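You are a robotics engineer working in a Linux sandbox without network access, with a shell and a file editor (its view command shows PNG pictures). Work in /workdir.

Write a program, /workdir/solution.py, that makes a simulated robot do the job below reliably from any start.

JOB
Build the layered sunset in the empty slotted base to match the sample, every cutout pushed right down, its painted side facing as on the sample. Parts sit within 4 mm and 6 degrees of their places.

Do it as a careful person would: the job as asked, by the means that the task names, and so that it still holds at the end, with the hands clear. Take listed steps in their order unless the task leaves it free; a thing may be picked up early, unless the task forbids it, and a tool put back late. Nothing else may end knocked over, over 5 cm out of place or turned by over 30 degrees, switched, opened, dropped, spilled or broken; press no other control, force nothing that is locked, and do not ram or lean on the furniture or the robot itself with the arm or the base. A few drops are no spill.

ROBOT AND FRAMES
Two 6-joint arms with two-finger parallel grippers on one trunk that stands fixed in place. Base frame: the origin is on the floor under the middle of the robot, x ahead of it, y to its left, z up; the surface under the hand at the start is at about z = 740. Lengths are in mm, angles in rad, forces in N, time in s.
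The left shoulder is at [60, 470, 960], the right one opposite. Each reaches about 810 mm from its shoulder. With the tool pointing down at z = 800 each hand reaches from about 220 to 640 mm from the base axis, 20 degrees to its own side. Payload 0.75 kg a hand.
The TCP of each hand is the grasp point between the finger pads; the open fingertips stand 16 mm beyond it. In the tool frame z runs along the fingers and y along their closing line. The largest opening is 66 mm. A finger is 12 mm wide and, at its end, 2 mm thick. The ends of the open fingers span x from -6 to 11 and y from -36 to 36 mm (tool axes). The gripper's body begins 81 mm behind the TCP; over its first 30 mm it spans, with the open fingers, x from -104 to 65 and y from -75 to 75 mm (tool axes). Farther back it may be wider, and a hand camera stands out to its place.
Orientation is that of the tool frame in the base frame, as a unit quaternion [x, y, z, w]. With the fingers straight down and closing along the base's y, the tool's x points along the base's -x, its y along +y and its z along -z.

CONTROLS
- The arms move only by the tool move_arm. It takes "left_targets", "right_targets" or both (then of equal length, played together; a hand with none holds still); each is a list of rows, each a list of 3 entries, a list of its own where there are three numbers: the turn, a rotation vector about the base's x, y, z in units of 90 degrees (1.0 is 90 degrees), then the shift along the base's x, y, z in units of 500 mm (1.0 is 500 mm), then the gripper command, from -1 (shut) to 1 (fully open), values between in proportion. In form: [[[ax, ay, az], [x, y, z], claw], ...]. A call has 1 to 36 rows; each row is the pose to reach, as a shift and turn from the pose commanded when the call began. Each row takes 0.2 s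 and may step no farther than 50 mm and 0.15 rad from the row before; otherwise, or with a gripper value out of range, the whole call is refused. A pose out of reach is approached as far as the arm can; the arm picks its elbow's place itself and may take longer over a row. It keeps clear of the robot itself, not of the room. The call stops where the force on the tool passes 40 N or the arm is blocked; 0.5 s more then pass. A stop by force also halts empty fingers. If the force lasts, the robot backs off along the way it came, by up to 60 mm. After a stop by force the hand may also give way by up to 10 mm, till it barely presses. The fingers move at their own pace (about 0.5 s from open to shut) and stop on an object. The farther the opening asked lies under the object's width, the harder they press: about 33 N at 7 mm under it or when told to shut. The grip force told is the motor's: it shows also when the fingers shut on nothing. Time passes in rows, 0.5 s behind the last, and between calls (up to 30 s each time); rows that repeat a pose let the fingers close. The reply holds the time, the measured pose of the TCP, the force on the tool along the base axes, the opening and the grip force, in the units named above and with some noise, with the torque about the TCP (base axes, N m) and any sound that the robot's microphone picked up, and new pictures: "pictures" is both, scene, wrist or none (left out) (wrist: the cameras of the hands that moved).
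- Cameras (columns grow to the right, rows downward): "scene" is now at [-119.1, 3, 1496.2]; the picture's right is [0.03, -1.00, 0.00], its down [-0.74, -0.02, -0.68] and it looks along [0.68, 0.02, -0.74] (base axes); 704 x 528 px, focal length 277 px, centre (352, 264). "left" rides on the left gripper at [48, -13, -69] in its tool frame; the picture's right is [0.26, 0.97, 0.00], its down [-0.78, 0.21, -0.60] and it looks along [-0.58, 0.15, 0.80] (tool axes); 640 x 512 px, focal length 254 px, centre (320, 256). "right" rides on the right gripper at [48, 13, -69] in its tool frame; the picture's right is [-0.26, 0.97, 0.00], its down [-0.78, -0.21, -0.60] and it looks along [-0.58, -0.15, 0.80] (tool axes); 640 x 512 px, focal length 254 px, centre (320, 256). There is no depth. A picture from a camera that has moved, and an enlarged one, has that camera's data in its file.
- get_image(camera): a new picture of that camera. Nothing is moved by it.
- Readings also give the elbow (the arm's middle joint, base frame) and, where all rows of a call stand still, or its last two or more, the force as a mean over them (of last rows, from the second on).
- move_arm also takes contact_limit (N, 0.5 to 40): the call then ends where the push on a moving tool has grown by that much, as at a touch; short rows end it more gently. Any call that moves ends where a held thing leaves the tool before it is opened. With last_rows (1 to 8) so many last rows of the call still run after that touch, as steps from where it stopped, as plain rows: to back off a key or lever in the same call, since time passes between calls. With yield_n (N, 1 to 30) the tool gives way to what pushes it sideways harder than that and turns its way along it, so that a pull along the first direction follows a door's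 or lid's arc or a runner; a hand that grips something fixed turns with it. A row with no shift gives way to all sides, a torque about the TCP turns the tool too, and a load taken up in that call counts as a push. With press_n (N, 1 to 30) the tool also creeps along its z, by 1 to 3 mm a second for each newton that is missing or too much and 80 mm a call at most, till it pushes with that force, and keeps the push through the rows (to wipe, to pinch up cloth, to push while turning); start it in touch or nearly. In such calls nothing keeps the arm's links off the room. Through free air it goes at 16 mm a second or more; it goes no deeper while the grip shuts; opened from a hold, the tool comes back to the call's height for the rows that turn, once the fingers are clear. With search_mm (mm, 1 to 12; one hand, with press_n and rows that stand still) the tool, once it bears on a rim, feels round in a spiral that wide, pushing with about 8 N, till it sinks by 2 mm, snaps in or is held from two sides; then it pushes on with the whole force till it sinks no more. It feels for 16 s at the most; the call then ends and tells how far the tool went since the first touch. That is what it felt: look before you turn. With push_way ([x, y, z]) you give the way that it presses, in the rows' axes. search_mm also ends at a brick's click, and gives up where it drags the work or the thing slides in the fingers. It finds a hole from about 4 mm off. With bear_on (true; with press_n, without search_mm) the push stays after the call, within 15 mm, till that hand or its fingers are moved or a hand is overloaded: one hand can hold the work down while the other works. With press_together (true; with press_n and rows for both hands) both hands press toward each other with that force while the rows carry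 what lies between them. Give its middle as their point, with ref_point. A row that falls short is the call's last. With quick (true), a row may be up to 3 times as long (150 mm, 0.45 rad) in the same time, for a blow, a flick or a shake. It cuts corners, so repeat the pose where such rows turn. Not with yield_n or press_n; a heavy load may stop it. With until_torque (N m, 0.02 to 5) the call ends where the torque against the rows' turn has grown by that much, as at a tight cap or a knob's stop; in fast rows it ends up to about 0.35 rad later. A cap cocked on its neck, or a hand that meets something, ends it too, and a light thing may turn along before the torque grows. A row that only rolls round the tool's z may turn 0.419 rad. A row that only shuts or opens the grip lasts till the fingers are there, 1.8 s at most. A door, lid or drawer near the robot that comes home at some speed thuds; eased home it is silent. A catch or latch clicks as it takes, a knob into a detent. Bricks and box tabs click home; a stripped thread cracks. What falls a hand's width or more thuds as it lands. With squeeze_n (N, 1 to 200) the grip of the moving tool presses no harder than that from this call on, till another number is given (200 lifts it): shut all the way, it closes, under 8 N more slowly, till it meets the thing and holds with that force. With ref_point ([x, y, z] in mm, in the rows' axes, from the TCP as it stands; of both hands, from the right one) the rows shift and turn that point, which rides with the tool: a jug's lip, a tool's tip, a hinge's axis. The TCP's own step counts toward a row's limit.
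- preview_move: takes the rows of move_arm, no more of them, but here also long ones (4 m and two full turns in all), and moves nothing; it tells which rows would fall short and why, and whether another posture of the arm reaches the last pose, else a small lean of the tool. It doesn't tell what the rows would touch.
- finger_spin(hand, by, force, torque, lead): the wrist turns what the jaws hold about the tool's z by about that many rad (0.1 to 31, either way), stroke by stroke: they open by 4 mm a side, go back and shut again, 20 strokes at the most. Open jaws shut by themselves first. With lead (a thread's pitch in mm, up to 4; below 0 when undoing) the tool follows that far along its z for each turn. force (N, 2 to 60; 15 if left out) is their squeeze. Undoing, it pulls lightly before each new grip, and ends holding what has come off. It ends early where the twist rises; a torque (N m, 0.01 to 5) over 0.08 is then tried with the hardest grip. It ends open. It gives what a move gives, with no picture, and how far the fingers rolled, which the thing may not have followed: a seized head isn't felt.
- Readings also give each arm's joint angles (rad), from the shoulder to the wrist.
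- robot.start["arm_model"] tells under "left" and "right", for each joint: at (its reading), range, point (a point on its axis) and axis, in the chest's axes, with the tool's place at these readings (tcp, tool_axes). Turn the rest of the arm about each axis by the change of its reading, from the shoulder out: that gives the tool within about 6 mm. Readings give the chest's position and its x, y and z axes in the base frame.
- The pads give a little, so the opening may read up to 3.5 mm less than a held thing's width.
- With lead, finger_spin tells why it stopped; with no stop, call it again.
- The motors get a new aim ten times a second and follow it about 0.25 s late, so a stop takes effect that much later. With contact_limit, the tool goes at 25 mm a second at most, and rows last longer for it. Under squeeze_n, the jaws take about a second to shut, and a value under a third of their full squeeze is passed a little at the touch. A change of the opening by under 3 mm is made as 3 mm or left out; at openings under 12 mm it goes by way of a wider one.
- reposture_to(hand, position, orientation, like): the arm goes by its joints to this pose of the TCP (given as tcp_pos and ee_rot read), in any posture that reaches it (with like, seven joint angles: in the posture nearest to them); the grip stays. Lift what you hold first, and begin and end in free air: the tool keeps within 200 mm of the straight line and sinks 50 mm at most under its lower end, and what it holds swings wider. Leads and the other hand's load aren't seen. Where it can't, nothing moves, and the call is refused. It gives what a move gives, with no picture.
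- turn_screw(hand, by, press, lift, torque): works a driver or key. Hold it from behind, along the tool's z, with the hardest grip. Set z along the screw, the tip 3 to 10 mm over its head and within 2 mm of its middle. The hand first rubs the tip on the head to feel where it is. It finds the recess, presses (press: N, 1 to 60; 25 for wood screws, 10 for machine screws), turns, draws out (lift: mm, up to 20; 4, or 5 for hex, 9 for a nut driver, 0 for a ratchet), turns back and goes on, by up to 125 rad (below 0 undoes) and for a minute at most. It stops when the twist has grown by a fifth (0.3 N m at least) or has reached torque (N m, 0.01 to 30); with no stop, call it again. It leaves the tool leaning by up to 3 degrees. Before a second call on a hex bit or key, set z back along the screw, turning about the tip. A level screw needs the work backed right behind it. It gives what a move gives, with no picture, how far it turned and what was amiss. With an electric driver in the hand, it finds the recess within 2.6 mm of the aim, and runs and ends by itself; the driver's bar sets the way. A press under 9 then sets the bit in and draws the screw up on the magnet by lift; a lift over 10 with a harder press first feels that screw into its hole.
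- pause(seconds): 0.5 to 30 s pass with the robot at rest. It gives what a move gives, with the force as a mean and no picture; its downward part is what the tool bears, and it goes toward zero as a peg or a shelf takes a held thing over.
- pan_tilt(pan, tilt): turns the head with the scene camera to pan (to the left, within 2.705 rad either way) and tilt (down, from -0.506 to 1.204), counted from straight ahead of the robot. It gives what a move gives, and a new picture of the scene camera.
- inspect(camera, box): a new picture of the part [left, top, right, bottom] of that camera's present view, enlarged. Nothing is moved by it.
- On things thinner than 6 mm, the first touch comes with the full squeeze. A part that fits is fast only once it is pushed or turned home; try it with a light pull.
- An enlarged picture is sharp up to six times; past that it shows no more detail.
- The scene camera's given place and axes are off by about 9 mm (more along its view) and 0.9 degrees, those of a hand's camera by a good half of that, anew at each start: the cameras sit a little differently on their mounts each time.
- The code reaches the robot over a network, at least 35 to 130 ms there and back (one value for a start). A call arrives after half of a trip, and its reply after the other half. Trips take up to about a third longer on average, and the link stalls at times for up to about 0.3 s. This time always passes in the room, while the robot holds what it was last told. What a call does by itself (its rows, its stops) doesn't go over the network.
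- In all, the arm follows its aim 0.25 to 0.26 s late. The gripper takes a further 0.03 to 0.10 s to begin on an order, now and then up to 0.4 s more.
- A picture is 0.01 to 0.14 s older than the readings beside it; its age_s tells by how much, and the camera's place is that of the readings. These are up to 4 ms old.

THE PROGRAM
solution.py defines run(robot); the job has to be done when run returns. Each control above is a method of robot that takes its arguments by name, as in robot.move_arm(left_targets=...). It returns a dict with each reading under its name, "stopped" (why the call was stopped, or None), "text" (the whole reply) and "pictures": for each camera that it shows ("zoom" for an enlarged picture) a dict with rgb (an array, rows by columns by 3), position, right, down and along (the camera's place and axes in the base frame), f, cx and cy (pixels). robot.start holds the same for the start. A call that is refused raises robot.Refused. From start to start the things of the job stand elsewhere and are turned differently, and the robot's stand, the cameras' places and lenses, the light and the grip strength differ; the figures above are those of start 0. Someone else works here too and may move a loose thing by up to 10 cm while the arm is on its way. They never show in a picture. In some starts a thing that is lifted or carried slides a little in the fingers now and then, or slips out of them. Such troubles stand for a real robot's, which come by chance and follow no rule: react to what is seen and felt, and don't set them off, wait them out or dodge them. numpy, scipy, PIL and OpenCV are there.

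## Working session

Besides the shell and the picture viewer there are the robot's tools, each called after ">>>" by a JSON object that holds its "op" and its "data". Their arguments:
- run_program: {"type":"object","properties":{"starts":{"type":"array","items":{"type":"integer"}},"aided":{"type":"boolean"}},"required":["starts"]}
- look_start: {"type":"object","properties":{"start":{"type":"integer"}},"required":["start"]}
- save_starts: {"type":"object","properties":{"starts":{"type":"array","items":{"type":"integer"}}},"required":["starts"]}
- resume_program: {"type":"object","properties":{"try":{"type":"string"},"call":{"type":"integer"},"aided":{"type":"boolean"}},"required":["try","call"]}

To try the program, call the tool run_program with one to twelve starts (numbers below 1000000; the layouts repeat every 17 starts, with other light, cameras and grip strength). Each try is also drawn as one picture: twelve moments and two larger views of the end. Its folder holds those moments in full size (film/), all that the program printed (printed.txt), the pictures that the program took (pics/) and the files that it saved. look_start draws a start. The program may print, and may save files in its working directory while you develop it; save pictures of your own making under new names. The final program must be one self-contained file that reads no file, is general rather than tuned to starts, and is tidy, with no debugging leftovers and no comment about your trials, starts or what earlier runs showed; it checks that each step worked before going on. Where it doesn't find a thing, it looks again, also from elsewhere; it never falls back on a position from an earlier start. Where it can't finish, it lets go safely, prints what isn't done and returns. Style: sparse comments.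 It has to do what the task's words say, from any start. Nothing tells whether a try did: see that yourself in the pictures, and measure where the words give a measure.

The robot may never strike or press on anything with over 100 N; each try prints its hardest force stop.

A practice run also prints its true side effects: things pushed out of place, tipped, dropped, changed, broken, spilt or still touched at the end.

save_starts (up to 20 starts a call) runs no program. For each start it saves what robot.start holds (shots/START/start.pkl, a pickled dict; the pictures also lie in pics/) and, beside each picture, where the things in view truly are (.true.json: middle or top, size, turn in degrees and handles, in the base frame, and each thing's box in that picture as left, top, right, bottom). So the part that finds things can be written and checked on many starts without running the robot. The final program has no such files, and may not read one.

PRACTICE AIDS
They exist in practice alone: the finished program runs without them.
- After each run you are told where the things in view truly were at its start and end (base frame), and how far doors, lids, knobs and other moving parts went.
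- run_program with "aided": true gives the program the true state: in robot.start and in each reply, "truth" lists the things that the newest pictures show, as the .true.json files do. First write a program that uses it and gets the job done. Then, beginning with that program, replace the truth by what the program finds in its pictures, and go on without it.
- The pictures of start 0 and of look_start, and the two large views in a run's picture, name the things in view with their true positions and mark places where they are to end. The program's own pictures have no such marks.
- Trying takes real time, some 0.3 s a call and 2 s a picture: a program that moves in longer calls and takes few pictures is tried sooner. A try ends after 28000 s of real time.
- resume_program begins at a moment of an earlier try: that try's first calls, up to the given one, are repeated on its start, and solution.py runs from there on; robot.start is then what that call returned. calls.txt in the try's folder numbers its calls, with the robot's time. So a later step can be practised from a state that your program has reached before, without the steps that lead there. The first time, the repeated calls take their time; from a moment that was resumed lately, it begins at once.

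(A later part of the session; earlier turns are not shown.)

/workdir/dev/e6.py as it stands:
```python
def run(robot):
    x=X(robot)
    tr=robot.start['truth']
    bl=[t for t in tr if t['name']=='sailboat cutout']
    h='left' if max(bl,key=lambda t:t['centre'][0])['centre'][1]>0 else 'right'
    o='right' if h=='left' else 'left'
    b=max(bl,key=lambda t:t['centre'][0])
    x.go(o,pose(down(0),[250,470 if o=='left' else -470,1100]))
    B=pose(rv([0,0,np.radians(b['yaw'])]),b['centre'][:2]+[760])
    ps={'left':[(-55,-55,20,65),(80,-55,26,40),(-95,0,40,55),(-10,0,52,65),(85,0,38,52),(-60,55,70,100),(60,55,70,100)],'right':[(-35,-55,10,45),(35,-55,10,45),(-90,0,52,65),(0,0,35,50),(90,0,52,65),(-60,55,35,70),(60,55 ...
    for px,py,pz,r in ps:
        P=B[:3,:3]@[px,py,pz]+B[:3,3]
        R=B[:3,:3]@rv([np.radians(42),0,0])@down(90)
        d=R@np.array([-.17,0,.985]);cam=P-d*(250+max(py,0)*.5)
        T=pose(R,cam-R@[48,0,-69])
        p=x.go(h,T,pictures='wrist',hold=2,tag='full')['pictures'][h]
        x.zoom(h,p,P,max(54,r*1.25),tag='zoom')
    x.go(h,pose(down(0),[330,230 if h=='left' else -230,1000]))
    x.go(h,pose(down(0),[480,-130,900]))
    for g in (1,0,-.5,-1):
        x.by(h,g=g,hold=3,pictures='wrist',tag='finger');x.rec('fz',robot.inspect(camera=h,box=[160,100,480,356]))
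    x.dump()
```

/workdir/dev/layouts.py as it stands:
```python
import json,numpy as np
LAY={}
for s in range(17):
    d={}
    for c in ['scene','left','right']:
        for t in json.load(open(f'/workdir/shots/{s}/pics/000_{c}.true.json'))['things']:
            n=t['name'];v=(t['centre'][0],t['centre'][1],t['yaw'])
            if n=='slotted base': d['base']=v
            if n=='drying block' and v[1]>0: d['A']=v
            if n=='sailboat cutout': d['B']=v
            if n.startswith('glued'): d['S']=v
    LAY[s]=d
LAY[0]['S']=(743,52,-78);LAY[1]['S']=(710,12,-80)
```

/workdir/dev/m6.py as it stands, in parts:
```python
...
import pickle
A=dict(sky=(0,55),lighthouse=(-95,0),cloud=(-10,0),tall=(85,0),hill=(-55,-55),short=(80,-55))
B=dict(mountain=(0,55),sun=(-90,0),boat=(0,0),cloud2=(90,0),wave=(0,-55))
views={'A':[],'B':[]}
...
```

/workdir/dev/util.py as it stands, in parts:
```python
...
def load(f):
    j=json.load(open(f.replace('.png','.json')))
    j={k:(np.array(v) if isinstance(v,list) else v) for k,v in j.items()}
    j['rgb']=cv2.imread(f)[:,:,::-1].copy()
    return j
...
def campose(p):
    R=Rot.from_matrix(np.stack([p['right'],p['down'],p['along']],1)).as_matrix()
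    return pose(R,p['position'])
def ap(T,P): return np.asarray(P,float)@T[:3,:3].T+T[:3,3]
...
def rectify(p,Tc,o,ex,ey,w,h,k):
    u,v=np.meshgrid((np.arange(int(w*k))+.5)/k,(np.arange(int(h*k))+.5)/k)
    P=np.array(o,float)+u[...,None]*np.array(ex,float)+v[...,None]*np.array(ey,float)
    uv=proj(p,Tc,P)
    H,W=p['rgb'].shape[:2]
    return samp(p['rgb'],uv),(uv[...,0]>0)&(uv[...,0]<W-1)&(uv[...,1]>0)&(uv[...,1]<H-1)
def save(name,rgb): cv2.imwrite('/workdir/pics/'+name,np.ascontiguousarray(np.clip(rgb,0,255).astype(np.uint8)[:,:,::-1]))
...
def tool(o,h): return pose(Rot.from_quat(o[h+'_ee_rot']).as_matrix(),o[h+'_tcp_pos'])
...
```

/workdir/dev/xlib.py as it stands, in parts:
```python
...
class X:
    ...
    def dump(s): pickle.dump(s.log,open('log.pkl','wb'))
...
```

View /workdir/pics/t2.png

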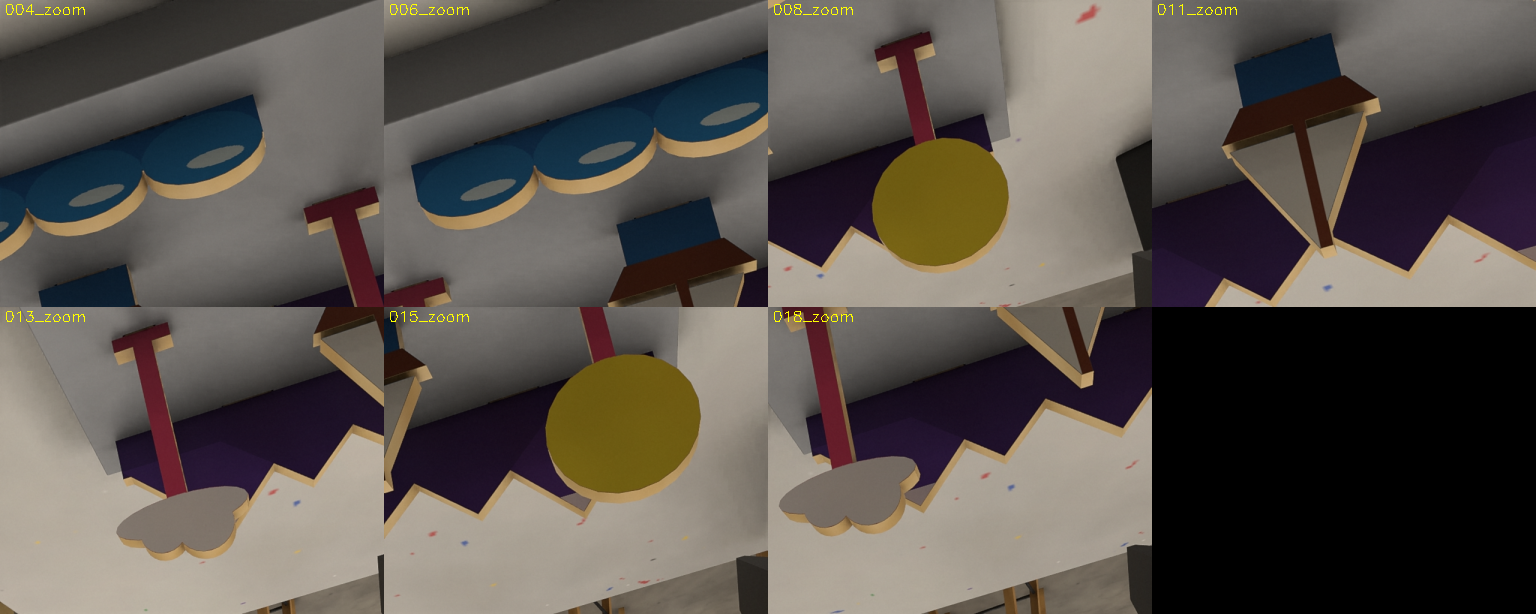

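View /workdir/pics/t3.png

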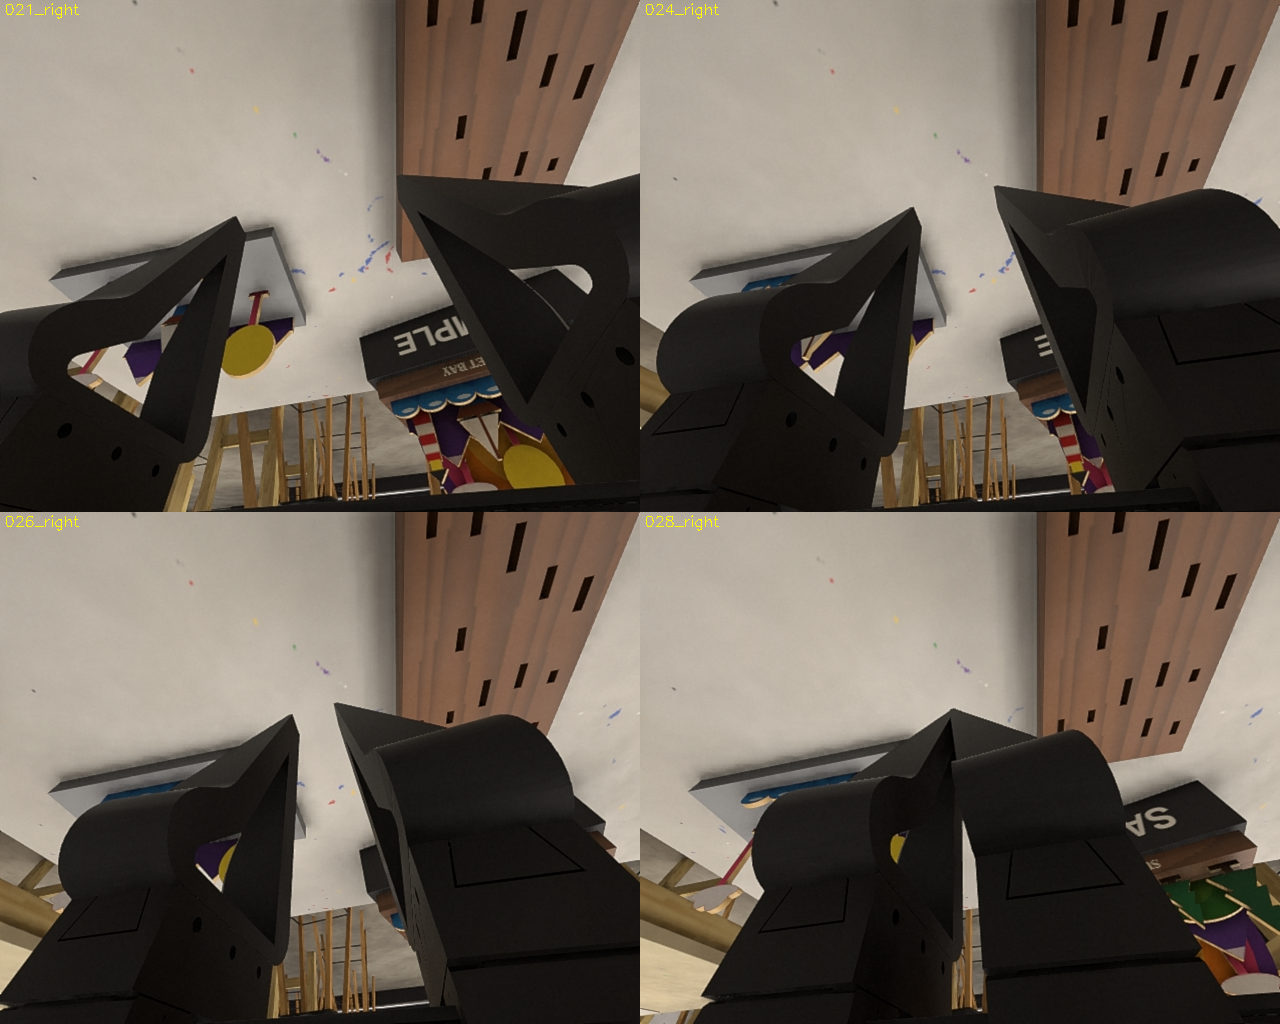

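```bash
cd /workdir/dev; cat > m12.py <<'EOF'
from util import *
import pickle
L=pickle.load(open('../runs/009_start1/log.pkl','rb'))
zs=[i for i,(t,o,c) in enumerate(L) if 'zoom' in (o.get('pictures') or {})][:2]
ims=[]
for k,i in enumerate(zs):
    o=L[i-1][1];T=tool(o,'left')
    for f in (['005_right.png','006_zoom.png'],['009_right.png','010_zoom.png'])[k]:
        p=load('../runs/009_start1/pics/'+f)
        Tc=np.linalg.inv(campose(p))@T
        if k==0: im,ok=rectify(p,Tc,(-115,-7,-125),(1,0,0),(0,0,1),200,155,4)
        else: im,ok=rectify(p,Tc,(0,-100,-125),(0,1,0),(0,0,1),200,155,4)
        im=(255*(im/255.)**.5).astype(np.uint8)
        x0=-115 if k==0 else -100
        for g in range(-120,100,20):
            u=(g-x0)*4;v=(g+125)*4
            if 0<=u<800: im[::3,u]=(255,0,0);cv2.putText(im,str(g),(u,10),0,.4,(255,255,0))
            if 0<=v<620: im[v,::3]=(255,0,0);cv2.putText(im,str(g),(0,v),0,.4,(255,255,0))
        ims.append(im)
    print(np.linalg.inv(T)@np.r_[p['position'],1])
save('t.png',np.vstack([np.hstack(ims[:2]),np.hstack(ims[2:])]))
EOF
python3 m12.py
```

```text
[  -6.8  -225.37  -48.58    1.  ]
[221.    -3.27 -55.43   1.  ]
```

View /workdir/pics/t.png

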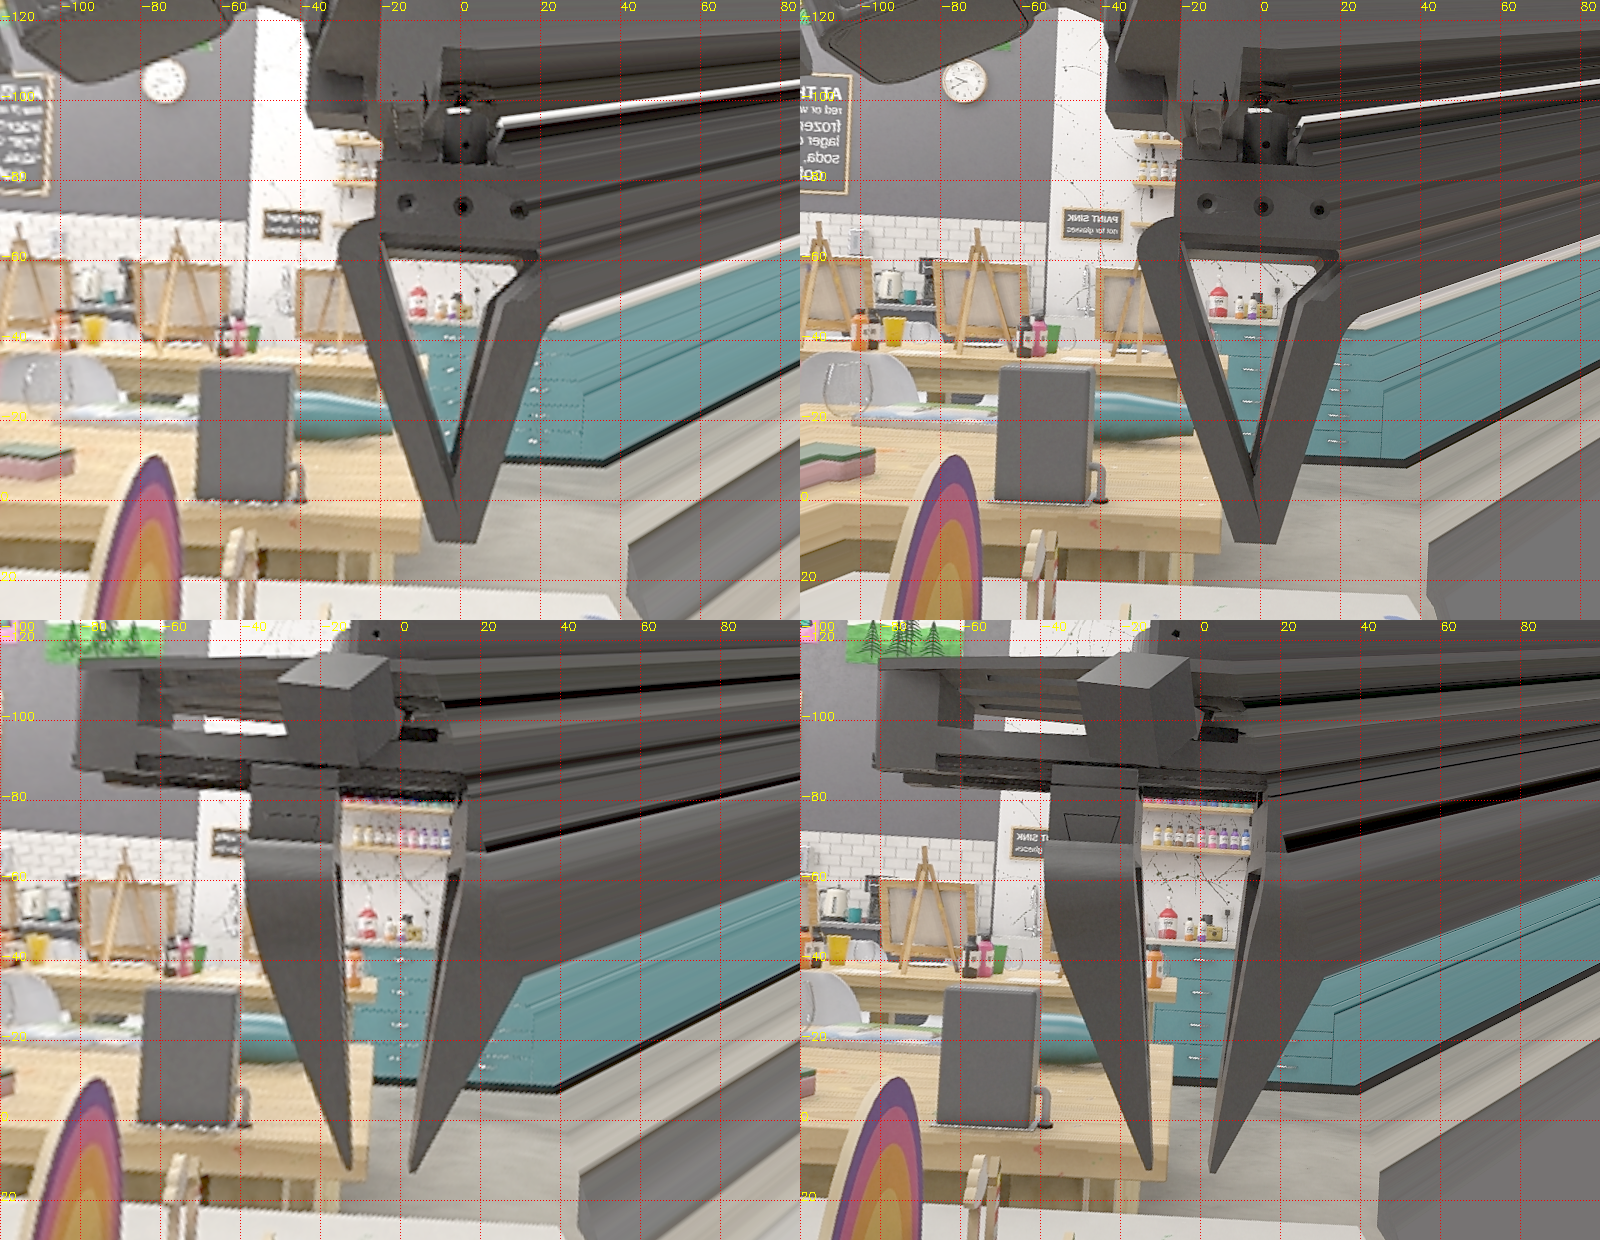

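```bash
mkdir -p /workdir/dev/src; cd /workdir/dev/src; cat > a_geom.py <<'EOF'
"""Builds the layered sunset: finds the base and the drying blocks by their shapes, draws the base
within reach of both arms, and sets each cutout into its slot under the eye of the hand camera.

Every thing has its x along its length, y from its painted front to its back, and z up. The origin
is the middle of a board's top, or of the shoulder on which a cutout stands. Lengths are in mm.
"""
import itertools

import cv2
import numpy as np
from scipy.spatial.transform import Rotation

DEG = np.pi / 180
UP = np.array([0.0, 0.0, 1.0])


def rot(v):
    return Rotation.from_rotvec(v).as_matrix()


def turn_of(R):
    return Rotation.from_matrix(R).as_rotvec()


def pose(R=None, t=(0, 0, 0)):
    T = np.eye(4)
    if R is not None:
        T[:3, :3] = R
    T[:3, 3] = t
    return T


def shift(x, y, z):
    return pose(t=(x, y, z))


def flat(x, y, yaw, z=0.0):
    return pose(rot(UP * yaw), (x, y, z))


def yaw_of(T):
    return np.arctan2(T[1, 0], T[0, 0])


def wrap(a):
    return (a + np.pi) % (2 * np.pi) - np.pi


def inv(T):
    return pose(T[:3, :3].T, -T[:3, :3].T @ T[:3, 3])


def place(T, points):
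    return np.asarray(points, float) @ np.swapaxes(T[..., :3, :3], -1, -2) + (
        T[..., None, :3, 3] if T.ndim > 2 else T[:3, 3])


def twist(v):
    """Pose(s) from a shift and a rotation vector."""
    v = np.asarray(v, float)
    T = np.zeros(v.shape[:-1] + (4, 4))
    T[..., :3, :3], T[..., :3, 3], T[..., 3, 3] = rot(v[..., 3:]), v[..., :3], 1
    return T


def untwist(T):
    return np.r_[T[:3, 3], turn_of(T[:3, :3])]


def norm(v):
    return np.linalg.norm(v, axis=-1)


def span(half, step):
    n = int(half / step)
    return np.arange(-n, n + 1) * step


def grid(*axes):
    return np.stack(np.meshgrid(*axes, indexing="ij"), -1).reshape(-1, len(axes)).astype(float)
EOF
cat > b_things.py <<'EOF'
# ---------------------------------------------------------------- the things

TABLE_Z = 740.0
THICK, TAB_DEPTH, TAPER = 6.0, 14.0, 2.5
X, Y = np.array([1.0, 0, 0]), np.array([0, 1.0, 0])


class Shape:
    """A solid in a box, with points along its edges and points of known colour."""

    def __init__(self, low, high):
        self.low, self.high = np.array(low, float), np.array(high, float)
        self.edges = np.zeros((0, 15))
        self.colours = []

    def edge(self, a, b, face1, face2, dark=(0, 0, 0)):
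        a, b = np.array(a, float), np.array(b, float)
        n = max(1, round(norm(b - a) / 0.8))
        points = a + (b - a) * ((np.arange(n) + 0.5) / n)[:, None]
        rest = np.tile(np.r_[(b - a) / n, face1, face2, dark], (n, 1))
        self.edges = np.r_[self.edges, np.c_[points, rest]]

    def solid(self, points, grow):
        return np.ones(points.shape[:-1], bool)

    def hides(self, eye, points, grow):
        ray = points - eye
        ray = np.where(abs(ray) < 1e-9, 1e-9, ray)
        a, b = (self.low - grow - eye) / ray, (self.high + grow - eye) / ray
        near, far = np.minimum(a, b).max(1).clip(0), np.maximum(a, b).min(1).clip(None, 1)
        hit = near < far
        t = near[hit, None] + (far - near)[hit, None] * np.linspace(0, 1, 32)
        hit[hit] = self.solid(eye + ray[hit, None] * t[..., None], grow).any(1)
        return hit


class Board(Shape):
    def __init__(self, length, width, height, colour, slots=()):
        x, y = length / 2, width / 2
        super().__init__((-x, -y, -height), (x, y, 0))
        self.top = TABLE_Z + height
        for a, b, side in self.sides(0, 0, x, y):
            self.edge(a, b, UP, side)
        for x0, y0, half_x, half_y in slots:
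            for a, b, side in self.sides(x0, y0, half_x, half_y):
                self.edge(a, b, UP, UP, -side)
        self.colours = [(*p, 0, colour) for p in grid(np.linspace(8 - x, x - 8, 9), np.linspace(8 - y, y - 8, 5))]

    @staticmethod
    def sides(x0, y0, x, y):
        c = [(x0 - x, y0 - y, 0), (x0 + x, y0 - y, 0), (x0 + x, y0 + y, 0), (x0 - x, y0 + y, 0)]
        return zip(c, c[1:] + c[:1], (-Y, X, Y, -X))


class Cutout(Shape):
    """body: the outline above the shoulder, from right to left; tabs: (middle, length) of each."""
    CELL = 0.2

    def __init__(self, body, tabs, colours, grips, lines=()):
        self.body, self.tabs, self.grips = np.array(body, float), tabs, grips
        ring = [(x, z, THICK / 2) for x, z in body]
        for x, length in tabs:
            for s in (-1, 1):
                ring += [(x + s * length / 2, 0, THICK / 2), (x + s * length / 2, TAPER - TAB_DEPTH, THICK / 2),
                         (x + s * (length / 2 - 1.5), -TAB_DEPTH, 1.8)][::-s]
        ring = np.array(ring)
        self.outline = ring[:, :2]
        (x0, z0), (x1, z1) = self.outline.min(0), self.outline.max(0)
        super().__init__((x0, -THICK / 2, z0), (x1, THICK / 2, z1))
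        way = np.roll(self.outline, -1, 0) - self.outline
        out = np.c_[way[:, 1], 0 * way[:, 0], -way[:, 0]] / norm(way)[:, None]
        for (xa, za, ya), (xb, zb, yb), side, before in zip(ring, np.roll(ring, -1, 0), out, np.roll(out, 1, 0)):
            for s in (-1, 1):
                self.edge((xa, s * ya, za), (xb, s * yb, zb), s * Y, side)
            if side @ before < np.cos(25 * DEG):
                self.edge((xa, -ya, za), (xa, ya, za), side, before)
        for line in lines:
            for (xa, za), (xb, zb) in zip(line, line[1:]):
                self.edge((xa, -THICK / 2, za), (xb, -THICK / 2, zb), -Y, -Y)
        self.colours = [(x, -THICK / 2, z, colour) for colour, points in colours.items() for x, z in points]
        self.corner = np.array([x0, z0]) - 5
        mask = np.zeros((int((z1 - z0 + 10) / self.CELL), int((x1 - x0 + 10) / self.CELL)), np.uint8)
        cv2.fillPoly(mask, [np.round((self.outline - self.corner) / self.CELL * 16).astype(np.int32)], 1, shift=4)
        self.outside = self.CELL * (cv2.distanceTransform(1 - mask, cv2.DIST_L2, 5)
                                    - cv2.distanceTransform(mask, cv2.DIST_L2, 5))

    def distance(self, x, z):
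        rows, cols = self.outside.shape
        return self.outside[np.round((z - self.corner[1]) / self.CELL).astype(int).clip(0, rows - 1),
                            np.round((x - self.corner[0]) / self.CELL).astype(int).clip(0, cols - 1)]

    def solid(self, points, grow):
        return self.distance(points[..., 0], points[..., 2]) < 2 * grow


def arc(x, z, a, b, start, end, n):
    return [(x + a * np.cos(t), z + b * np.sin(t)) for t in np.linspace(start, end, n + 1) * DEG]


def mirrored(half):
    return half + [(-x, z) for x, z in half[::-1] if abs(x) > 1e-6]


def on_stem(head):
    stem = [(12, 0), (12, 6), (4, 6)]
    return stem + head + [(-x, z) for x, z in stem[::-1]]


CUTOUTS = {
    "wave": Cutout(
        mirrored([(68, 0)] + arc(51, 11, 17, 10, 0, 165, 11) + [(34, 11)] + arc(17, 11, 17, 10, 15, 165, 10) + [(0, 11)]),
        [(-38, 20), (38, 20)], {"blue": [(x, 8) for x in (-55, -35, -15, 15, 35, 55)]}, [(-17, 6), (17, 6)]),
    "hill": Cutout(
        arc(0, 0, 54, 40, 0, 180, 22), [(-26, 20), (26, 20)],
        {"green": [(-35, 10), (-15, 20), (0, 8), (15, 20), (35, 10)]}, [(0, 18), (-18, 16), (18, 16)]),
    "short pine": Cutout(
        mirrored([(10.5, 0), (10.5, 5), (4, 5), (4, 7.7), (17, 7.7), (8, 20), (13.3, 20), (6, 31.7), (9.4, 31.7), (0, 52)]),
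        [(0, 10)], {"green": [(0, 14), (0, 26)]}, [(0, 22)]),
    "tall pine": Cutout(
        mirrored([(13.5, 0), (13.5, 5), (4, 5), (4, 11.5), (22, 11.5), (10, 29), (17, 29), (7.5, 46.5), (12, 46.5), (0, 76)]),
        [(0, 14)], {"green": [(0, 18), (0, 34), (0, 50)]}, [(0, 36)]),
    "sailboat": Cutout(
        [(16, 0), (16, 16), (25, 26.5), (2, 26.5), (2, 30), (23, 30), (2, 68), (2, 70), (-2, 70), (-2, 62), (-21, 30),
         (-2, 30), (-2, 26.5), (-25, 26.5), (-16, 16), (-16, 0)], [(0, 18)], {"blue": [(-8, 8), (8, 8)]}, [(0, 36)]),
    "lighthouse": Cutout(
        mirrored(arc(0, 0, 22, 13, 0, 57, 5) + [(8, 62), (6, 62), (6, 70), (11, 70), (0, 81)]), [(0, 22)],
        {"red": [(0, 16), (0, 40)]}, [(0, 48)]),
    "mountain": Cutout(
        [(118, 0), (118, 22), (115, 22), (72, 64), (46, 38), (30, 52), (6, 30), (-22, 56), (-41, 38.5), (-70, 70),
         (-115, 22), (-118, 22), (-118, 0)], [(-50, 24), (50, 24)],
        {"purple": [(x, z) for x in (-100, -70, -45, -20, 30, 50, 72, 100) for z in (10, 26)]}, [(-22, 28), (30, 26)]),
    "sun": Cutout(
        on_stem(arc(0, 76, 27, 27, -81.5, 261.5, 23)), [(0, 16)],
        {"yellow": [(0, 76), (-14, 76), (14, 76), (0, 62), (0, 90)]}, [(0, 78)]),
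    "cloud": Cutout(
        on_stem(arc(0, 84, 26, 8, -81, 49, 9) + arc(8, 89, 9, 9, 25, 125, 4) + arc(-8, 91, 11, 11, 45, 175, 6)
                + arc(0, 84, 26, 8, 145, 261, 8)), [(0, 12)], {"red": [(0, 40)]}, [(0, 81)]),
    "sky": Cutout(
        arc(0, 0, 120, 150, 0, 180, 22), [(-80, 28), (80, 28)],
        {"purple": arc(0, 0, 113, 141, 10, 170, 6), "red": arc(0, 0, 97, 121, 10, 170, 6),
         "orange": arc(0, 0, 76, 97, 10, 170, 6), "yellow": arc(0, 0, 40, 55, 20, 160, 4)},
        [(0, 122), (-35, 115), (35, 115)], [arc(0, 0, a, b, 0, 180, 22) for a, b in ((106, 132), (88, 110), (62, 84))]),
}
# Where the cutouts stand in the sample, and on each of the two drying blocks.
DESIGN = [("wave", 52, -56), ("hill", -66, -28), ("short pine", -46, -56), ("sailboat", 26, -28),
          ("tall pine", -98, -56), ("lighthouse", 92, -28), ("mountain", 0, 0), ("sun", 0, 28),
          ("cloud", -68, 28), ("cloud", 68, 28), ("sky", 0, 56)]
RACKS = [[("sky", 0, 55), ("lighthouse", -95, 0), ("cloud", -10, 0), ("tall pine", 85, 0), ("hill", -55, -55),
          ("short pine", 80, -55)],
         [("mountain", 0, 55), ("sun", -90, 0), ("sailboat", 0, 0), ("cloud", 90, 0), ("wave", 0, -55)]]


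def slots_for(layout, play_x, play_y):
    return [(x + middle, y, length / 2 + play_x, THICK / 2 + play_y)
            for kind, x, y in layout for middle, length in CUTOUTS[kind].tabs]


BASE = Board(260, 146, 24, "wood", slots_for(DESIGN, 0.5, 0.28))
BLOCKS = [Board(260, 150, 20, "grey", slots_for(rack, 0.75, 0.75)) for rack in RACKS]
PLINTH = Board(280, 160, 70, "black")
EOF
cat > c_vision.py <<'EOF'
# ---------------------------------------------------------------- seeing


def sample(image, uv):
    return cv2.remap(image, uv[..., 0].astype(np.float32), uv[..., 1].astype(np.float32), cv2.INTER_LINEAR,
                     borderMode=cv2.BORDER_REPLICATE)


def uncovered(eye, points, items, own):
    """Which points no item hides; the first so many items are those that the points lie on."""
    keep = np.ones(len(points), bool)
    for k, (shape, T) in enumerate(items):
        back = inv(T)
        keep[keep] = ~shape.hides(place(back, eye), place(back, points[keep]), -0.15 if k < own else 1.0)
    return keep


class Fit:
    def __init__(self, T, share=0.0, count=0, info=None, score=0.0):
        self.T, self.share, self.count, self.info, self.score = T, share, count, info, score


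class View:
    """A picture. Poses in its methods lead from a model, a list of (shape, pose), to the camera."""

    def __init__(self, picture):
        self.rgb = picture["rgb"].astype(np.float32)
        self.f = float(picture["f"])
        self.centre = np.array([picture["cx"], picture["cy"]], float) - 0.5
        axes = np.array([picture["right"], picture["down"], picture["along"]], float).T
        self.camera = pose(Rotation.from_matrix(axes).as_matrix(), picture["position"])
        self.size = np.array(self.rgb.shape[1::-1])
        self.free = np.ones(self.rgb.shape[:2], np.uint8)
        tone = np.log(self.rgb + 0.25 * self.rgb.mean() + 5) + self.rgb / (self.rgb.mean() + 5)
        self.tone = cv2.GaussianBlur(tone / 2, (0, 0), 0.7)
        self.maps = {}

    def pixel(self, points):
        return points[..., :2] / points[..., 2:].clip(5) * self.f + self.centre

    def open_at(self, uv, border=3):
        inside = ((uv > border) & (uv < self.size - 1 - border)).all(-1)
        u, v = np.moveaxis(np.where(inside[..., None], uv + 0.5, 0).astype(int), -1, 0)
        return inside & (self.free[v, u] > 0)

    def edges(self, model, T, others=(), step=4.0, border=3):
        """The model's edge points that this view should show, their normals in it, and their darker side."""
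        eye = inv(T)[:3, 3]
        e = np.concatenate([(s.edges.reshape(-1, 5, 3) @ M[:3, :3].T) + np.outer([1, 0, 0, 0, 0], M[:3, 3])
                            for s, M in model])
        sight = eye - e[:, 0]
        e = e[((e[:, 2] * sight).sum(1) > 0) | ((e[:, 3] * sight).sum(1) > 0)]
        seen = place(T, e[:, 0])
        uv = self.pixel(seen)
        way = self.pixel(place(T, e[:, 0] + e[:, 1])) - uv
        length = norm(way) * (self.open_at(uv, border) if border > 0 else 1) * (seen[:, 2] > 15)
        keep = np.diff(np.floor(np.cumsum(length) / step), prepend=0) > 0
        keep[keep] = uncovered(eye, e[keep, 0], list(model) + list(others), len(model))
        e, uv, way = e[keep], uv[keep], way[keep]
        normal = np.c_[-way[:, 1], way[:, 0]] / norm(way)[:, None]
        side = ((self.pixel(place(T, e[:, 0] + e[:, 4])) - uv) * normal).sum(1)
        return e[:, 0], normal, np.sign(side.round(6))

    def find_edges(self, uv, normal, dark, reach):
        """Offset of the best edge near each point along its normal, and whether there is one."""
        s = np.arange(-reach - 1.5, reach + 1.6, 0.5)
        line = uv[:, None] + normal[:, None] * s[:, None]
        beside = np.c_[normal[:, 1], -normal[:, 0]][:, None]
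        profile = sum(sample(self.tone, line + beside * k) for k in (-1.2, 0, 1.2)) / 3
        slope = profile[:, 2:] - profile[:, :-2]
        size = norm(slope) * (slope.sum(2) * dark[:, None] <= 0) * self.open_at(line[:, 1:-1], 1)
        a, b, c = size[:, :-2], size[:, 1:-1], size[:, 2:]
        peak = (b >= a) & (b > c) & (b > 0.02) & (a > 0) & (c > 0)
        at = s[2:-2] + 0.25 * (a - c) / np.minimum(a - 2 * b + c, -1e-9) * peak
        worth = peak * b / (b + 0.1) * np.exp(-0.7 * (at / reach) ** 2)
        best = np.arange(len(uv)), worth.argmax(1)
        return at[best], worth[best] > 0, b[best] / (b[best] + 0.06)

    def refine(self, model, T, prior, info, others=(), reaches=(5, 3, 2, 1.5), step=4.0):
        """Lays the model's edges on the picture's. info is the certainty of the prior, in the model's axes."""
        fit = Fit(T)
        for reach in reaches:
            points, normal, dark = self.edges(model, T, others, step)
            if len(points) < 8:
                return Fit(T)
            uv = self.pixel(place(T, points))
            offset, found, strength = self.find_edges(uv, normal, dark, reach)
            goal = uv + normal * offset[:, None]
            for scale in (0.6, 0.45, 0.33, 0.33):
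                seen = place(T, points)
                miss = ((goal - self.pixel(seen)) * normal).sum(1)
                pull = np.c_[normal, -(normal * seen[:, :2]).sum(1) / seen[:, 2]] * self.f / seen[:, 2:] @ T[:3, :3]
                J = np.c_[pull, np.cross(points, pull)]
                weight = found * strength / (1 + (miss / (scale * reach)) ** 2) ** 2 / max(1.0, reach / 1.5) ** 2
                own = J.T @ (J * weight[:, None])
                T = T @ twist(np.linalg.solve(own + info, J.T @ (weight * miss) + info @ untwist(inv(T) @ prior)))
            close = found & (abs(miss) < 0.8)
            fit = Fit(T, close.mean(), close.sum(), own, (found * strength * np.exp(-(miss / 0.7) ** 2)).mean())
        return fit

    def edge_maps(self, blur):
        """For eight directions, how near each pixel is to an edge with that normal."""
        if blur not in self.maps:
            smooth = cv2.GaussianBlur(self.tone, (0, 0), 0.8)
            gx, gy = (cv2.Sobel(smooth, -1, dx, 1 - dx, scale=0.125) for dx in (1, 0))
            xx, xy, yy = (gx * gx).sum(2), (gx * gy).sum(2), (gy * gy).sum(2)
            size, angle = np.sqrt(xx + yy), np.arctan2(2 * xy, xx - yy)
            size = (size - 0.012).clip(0)
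            size *= self.free / (size + 0.04)
            disc = cv2.getStructuringElement(cv2.MORPH_ELLIPSE, (2 * blur - 1,) * 2)
            maps = np.array([cv2.GaussianBlur(cv2.dilate(size * np.cos(angle - k * np.pi / 4).clip(0) ** 2, disc),
                                              (0, 0), 0.7 * blur) for k in range(8)], np.float32)
            maps = (maps - 0.5 * maps.mean(0)) * self.free + 0.12 * (1 - self.free)
            self.maps[blur] = np.pad(maps.astype(np.float32), ((0, 0), (1, 1), (1, 1)), constant_values=0.12)
        return self.maps[blur]

    def rate(self, maps, layer, points, poses):
        """Mean of the padded maps over the points, for each pose."""
        rows, cols = maps.shape[1:]
        K = np.array([[self.f, 0, self.centre[0] + 1.5], [0, self.f, self.centre[1] + 1.5], [0, 0, 1]])
        P, points = (K @ poses[:, :3]).astype(np.float32), np.c_[points, np.ones(len(points))].T.astype(np.float32)
        scores = []
        for k in range(0, len(P), 1000):
            u, v, w = np.moveaxis(P[k:k + 1000] @ points, 1, 0)
            w = w.clip(5)
            cell = (v / w).clip(0, rows - 1).astype(np.int32) * cols + (u / w).clip(0, cols - 1).astype(np.int32)
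            scores.append(maps.ravel()[cell + layer * rows * cols].mean(1))
        return np.concatenate(scores)

    def search(self, model, prior, info, moves, others=(), blur=3, tries=4):
        """The best fit from among the prior and the prior after each of the moves (rows for twist)."""
        starts = [prior]
        points, normal, _ = self.edges(model, prior, others, 3.0)
        if len(points) >= 8:
            some = slice(None, None, 1 + len(points) // 260)
            layer = np.round(np.arctan2(normal[:, 1], normal[:, 0]) * 8 / np.pi).astype(int) % 8
            poses = prior @ twist(moves)
            scores = self.rate(self.edge_maps(blur), layer[some], points[some], poses)
            marks = self.pixel(place(poses, points[::1 + len(points) // 8]))
            for _ in range(tries):
                best = scores.argmax()
                starts.append(poses[best])
                scores[norm(marks - marks[best]).max(1) < 2.5 * blur] = -1
        reaches = (2.2 * blur, 1.5 * blur, 3, 2, 1.5)
        best = max((self.refine(model, T, prior, info, others, reaches, 6.0) for T in starts), key=lambda f: f.score)
        return self.refine(model, best.T, prior, info, others, (2, 1.5))


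def certainty(*sigmas):
    return np.diag(np.array(sigmas, float) ** -2)


def stand(layout):
    return [(CUTOUTS[kind], shift(x, y, 0)) for kind, x, y in layout]
EOF
cd ..; cat > lib.py <<'EOF'
import glob,json,pickle,sys,time,os
for f in sorted(glob.glob('/workdir/dev/src/*.py')): exec(compile(open(f).read(),f,'exec'))
np.set_printoptions(suppress=True,linewidth=200,precision=2)
def load(f):
    j=json.load(open(f.replace('.png','.json')));j['rgb']=cv2.imread(f)[:,:,::-1].copy();return j
def save(name,rgb): cv2.imwrite('/workdir/pics/'+name,np.ascontiguousarray(np.clip(rgb,0,255).astype(np.uint8)[:,:,::-1]))
def overlay(v,model,T,others=(),k=1,img=None,col=(0,255,0)):
    im=cv2.resize(v.rgb,None,fx=k,fy=k,interpolation=cv2.INTER_CUBIC) if img is None else img
    P,n,d=v.edges(model,T,others,4)
    if len(P)==0: return im
    uv=v.pixel(place(T,P));off,found,st=v.find_edges(uv,n,d,1.5)
    for (a,b),ok in zip(uv,found&(abs(off)<.8)):
        cv2.circle(im,(int((a+.5)*k),int((b+.5)*k)),0 if k<2 else 1,col if ok else (255,0,255),-1)
    return im
def tile(ims,cols):
    H=max(i.shape[0] for i in ims);W=max(i.shape[1] for i in ims)
    ims=[np.pad(i,((0,H-i.shape[0]),(0,W-i.shape[1]),(0,0))) for i in ims]
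    while len(ims)%cols: ims.append(ims[0]*0)
    return np.vstack([np.hstack(ims[i:i+cols]) for i in range(0,len(ims),cols)])
def u6(T):
    v=untwist(T);v[3:]/=DEG;return v
from layouts import LAY
EOF
cat > m13.py <<'EOF'
from lib import *
ims=[];res={}
for run,h,bi,(x,y,a) in(('012_start6','left',0,LAY[6]['A']),('013_start14','right',1,LAY[14]['B'])):
    B=flat(x,y,a*DEG,760);model=[(BLOCKS[bi],np.eye(4))]+stand(RACKS[bi])
    fs=sorted(glob.glob(f'../runs/{run}/pics/*_{h}.png'))[1:8];zs=sorted(glob.glob(f'../runs/{run}/pics/*_zoom.png'))[:7]
    for f,z in zip(fs,zs):
        v=View(load(f));v.free[230:]=0;t=time.time()
        mv=grid(span(30,4),span(30,4),[-6,0,6],[0],[0],span(4*DEG,2*DEG))
        fit=v.search(model,inv(v.camera)@B,certainty(20,20,20,.1,.1,.1),mv)
        t=time.time()-t
        vz=View(load(z));fz=vz.refine(model,fit.T,fit.T,fit.info/4,reaches=(6,4,3,2))
        print(run,'%.2f %d %.2f t%.1f'%(fit.share,fit.count,fit.score,t),u6(inv(v.camera)@B@inv(fit.T)),'%.2f'%fz.share,u6(inv(fit.T)@fz.T))
        res[z]=(fz.T,bi)
        if len(ims)<20: ims.append(overlay(v,model,fit.T)[:256])
pickle.dump(res,open('zf.pkl','wb'))
save('t.png',tile(ims[::2],2))
EOF
python3 m13.py
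```

```text
012_start6 0.35 277 0.21 t0.4 [11.13  2.92  0.21  0.18 -3.6   3.46] 0.33 [ 0.74  1.97 -0.8   0.01 -0.33  0.42]
012_start6 0.82 593 0.53 t0.5 [ 0.36  7.49 -1.57 -0.45 -2.99  5.57] 0.61 [ 0.27 -0.52  0.07 -0.44  0.07  0.06]
012_start6 0.39 365 0.24 t0.5 [ 7.45  0.7  -2.57  1.42 -3.88  3.94] 0.26 [ 0.56  0.94 -0.19  0.26 -0.88 -0.1 ]
012_start6 0.83 747 0.52 t0.4 [ 2.52  5.39 -2.49  0.47 -2.81  5.93] 0.77 [-0.01 -0.62  0.43 -0.41 -0.1   0.03]
012_start6 0.86 820 0.55 t0.4 [ 1.87  5.79 -2.3  -0.36 -2.95  5.71] 0.68 [ 0.17 -0.43  0.16 -0.27  0.02 -0.04]
012_start6 0.81 676 0.50 t0.3 [ 2.19  3.1  -5.37  1.   -2.99  5.95] 0.78 [-0.08 -0.38  0.2  -0.16 -0.05  0.04]
012_start6 0.85 698 0.53 t0.4 [ 1.74  4.01 -3.32 -0.08 -2.63  6.  ] 0.82 [ 0.06 -0.35  0.11 -0.11  0.16  0.08]
013_start14 0.87 514 0.65 t0.3 [  4.62   5.2  -13.74   0.35   1.07   1.99] 0.93 [-0.25 -0.58  0.23 -0.33 -0.02 -0.05]
013_start14 0.79 524 0.60 t0.3 [  3.52   5.49 -13.82   0.24   1.21   2.04] 0.80 [ 0.1  -0.73  0.39 -0.33  0.07  0.03]
013_start14 0.92 669 0.67 t0.3 [  4.18   5.31 -12.01  -0.29   1.14   2.04] 0.81 [-0.08 -0.27  0.13 -0.15 -0.08 -0.06]
013_start14 0.89 690 0.65 t0.3 [  3.76   5.49 -12.51  -0.29   1.19   2.07] 0.68 [-0.06 -0.45  0.25 -0.18  0.04  0.03]
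013_start14 0.87 573 0.60 t0.3 [  2.16   5.37 -11.56  -1.24   1.11   1.9 ] 0.79 [ 0.1  -0.21  0.12 -0.12  0.08  0.07]
013_start14 0.89 660 0.65 t0.3 [  4.22   4.81 -11.54  -0.66   1.04   1.98] 0.78 [ 0.01 -0.09  0.02 -0.08 -0.13 -0.12]
013_start14 0.86 532 0.60 t0.3 [  2.78   5.1  -11.58  -1.15   1.05   1.89] 0.77 [ 0.04 -0.08  0.02 -0.16  0.    0.01]
```

```bash
cd /workdir/dev; cat > m14.py <<'EOF'
from lib import *
res=pickle.load(open('zf.pkl','rb'));zs=list(res)
order=[('hill',-55,-55,0),('short pine',80,-55,0),('lighthouse',-95,0,0),('cloud',-10,0,0),('tall pine',85,0,0),('sky',0,55,-1),('sky',0,55,1),('wave',0,-55,-1),('wave',0,-55,1),('sun',-90,0,0),('sailboat',0,0,0),('cloud',90,0,0),('mountain',0,55,-1),('mountain',0,55,1)]
ims={}
for i,(z,(k,x,y,side)) in enumerate(zip(zs,order)):
    T,bi=res[z];v=View(load(z));model=[(BLOCKS[bi],np.eye(4))]+stand(RACKS[bi])
    if i in(0,2):
        f=z[:-12]+'%03d_left.png'%(int(z[-12:-9])-1);vf=View(load(f));vf.free[230:]=0
        z2=zs[3];B=View(load(z2)).camera@res[z2][0]
        fit=vf.search(model,inv(vf.camera)@B,certainty(20,20,20,.1,.1,.1),grid(span(20,3),span(20,3),[0],[0],[0],[0]));T=fit.T;print(fit.share)
        T=v.refine(model,T,T,fit.info/4,reaches=(6,4,3,2)).T
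    c=CUTOUTS[k];P=T@shift(x,y,0);oth=[(s,shift(-x,-y,0)@M) for s,M in model if not(s is c)]
    f=v.refine([(c,np.eye(4))],P,P,certainty(.5,.5,.1,.003,.003,.003),oth,reaches=(6,4,3,2))
    print(k,'%.2f'%f.share,u6(inv(P)@f.T))
    x0,x1=c.low[0]-3,c.high[0]+3
    if side<0: x1=10
    if side>0: x0=-10
    z0,z1=-3,c.high[2]+3;K=min(760/(z1-z0),900/(x1-x0))
    g=grid(z1-np.arange(int((z1-z0)*K))/K,x0+np.arange(int((x1-x0)*K))/K).reshape(int((z1-z0)*K),-1,2)
    im=sample(v.rgb,v.pixel(place(f.T,np.stack([g[...,1],0*g[...,0]-3,g[...,0]],-1))));im=np.ascontiguousarray((255*(im/im.max())**.7).astype(np.uint8))
    for gx in range(-120,121,10):
        if x0<gx<x1: im[::6,int((gx-x0)*K)]=(0,255,255);cv2.putText(im,str(gx),(int((gx-x0)*K),10),0,.35,(255,255,0))
    for gz in range(0,151,10):
        if gz<z1: im[int((z1-gz)*K),::6]=(0,255,255);cv2.putText(im,str(gz),(0,int((z1-gz)*K)),0,.35,(255,255,0))
    for p in c.edges[:,:3]:
        if p[1]<-2.99: cv2.circle(im,(round((p[0]-x0)*K),round((z1-p[2])*K)),1,(0,255,0),-1)
    ims[i]=im
def row(l): 
    H=max(ims[i].shape[0] for i in l);return np.hstack([np.pad(ims[i],((0,H-ims[i].shape[0]),(0,4),(0,0))) for i in l])
save('t.png',tile([row([1,2,4,3]),row([10,9,11])],1))
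save('t2.png',tile([row([7,8]),row([12,13]),row([0,5])],1))
EOF
python3 m14.py
```

```text
Traceback (most recent call last):
  File "/workdir/dev/m14.py", line 8, in <module>
    f=z[:-12]+'%03d_left.png'%(int(z[-12:-9])-1);vf=View(load(f));vf.free[230:]=0
                                                         ~~~~^^^
  File "/workdir/dev/lib.py", line 5, in load
    j=json.load(open(f.replace('.png','.json')));j['rgb']=cv2.imread(f)[:,:,::-1].copy();return j
                ~~~~^^^^^^^^^^^^^^^^^^^^^^^^^^^
FileNotFoundError: [Errno 2] No such file or directory: '../runs/012_start6/pics/003_left.json'
```

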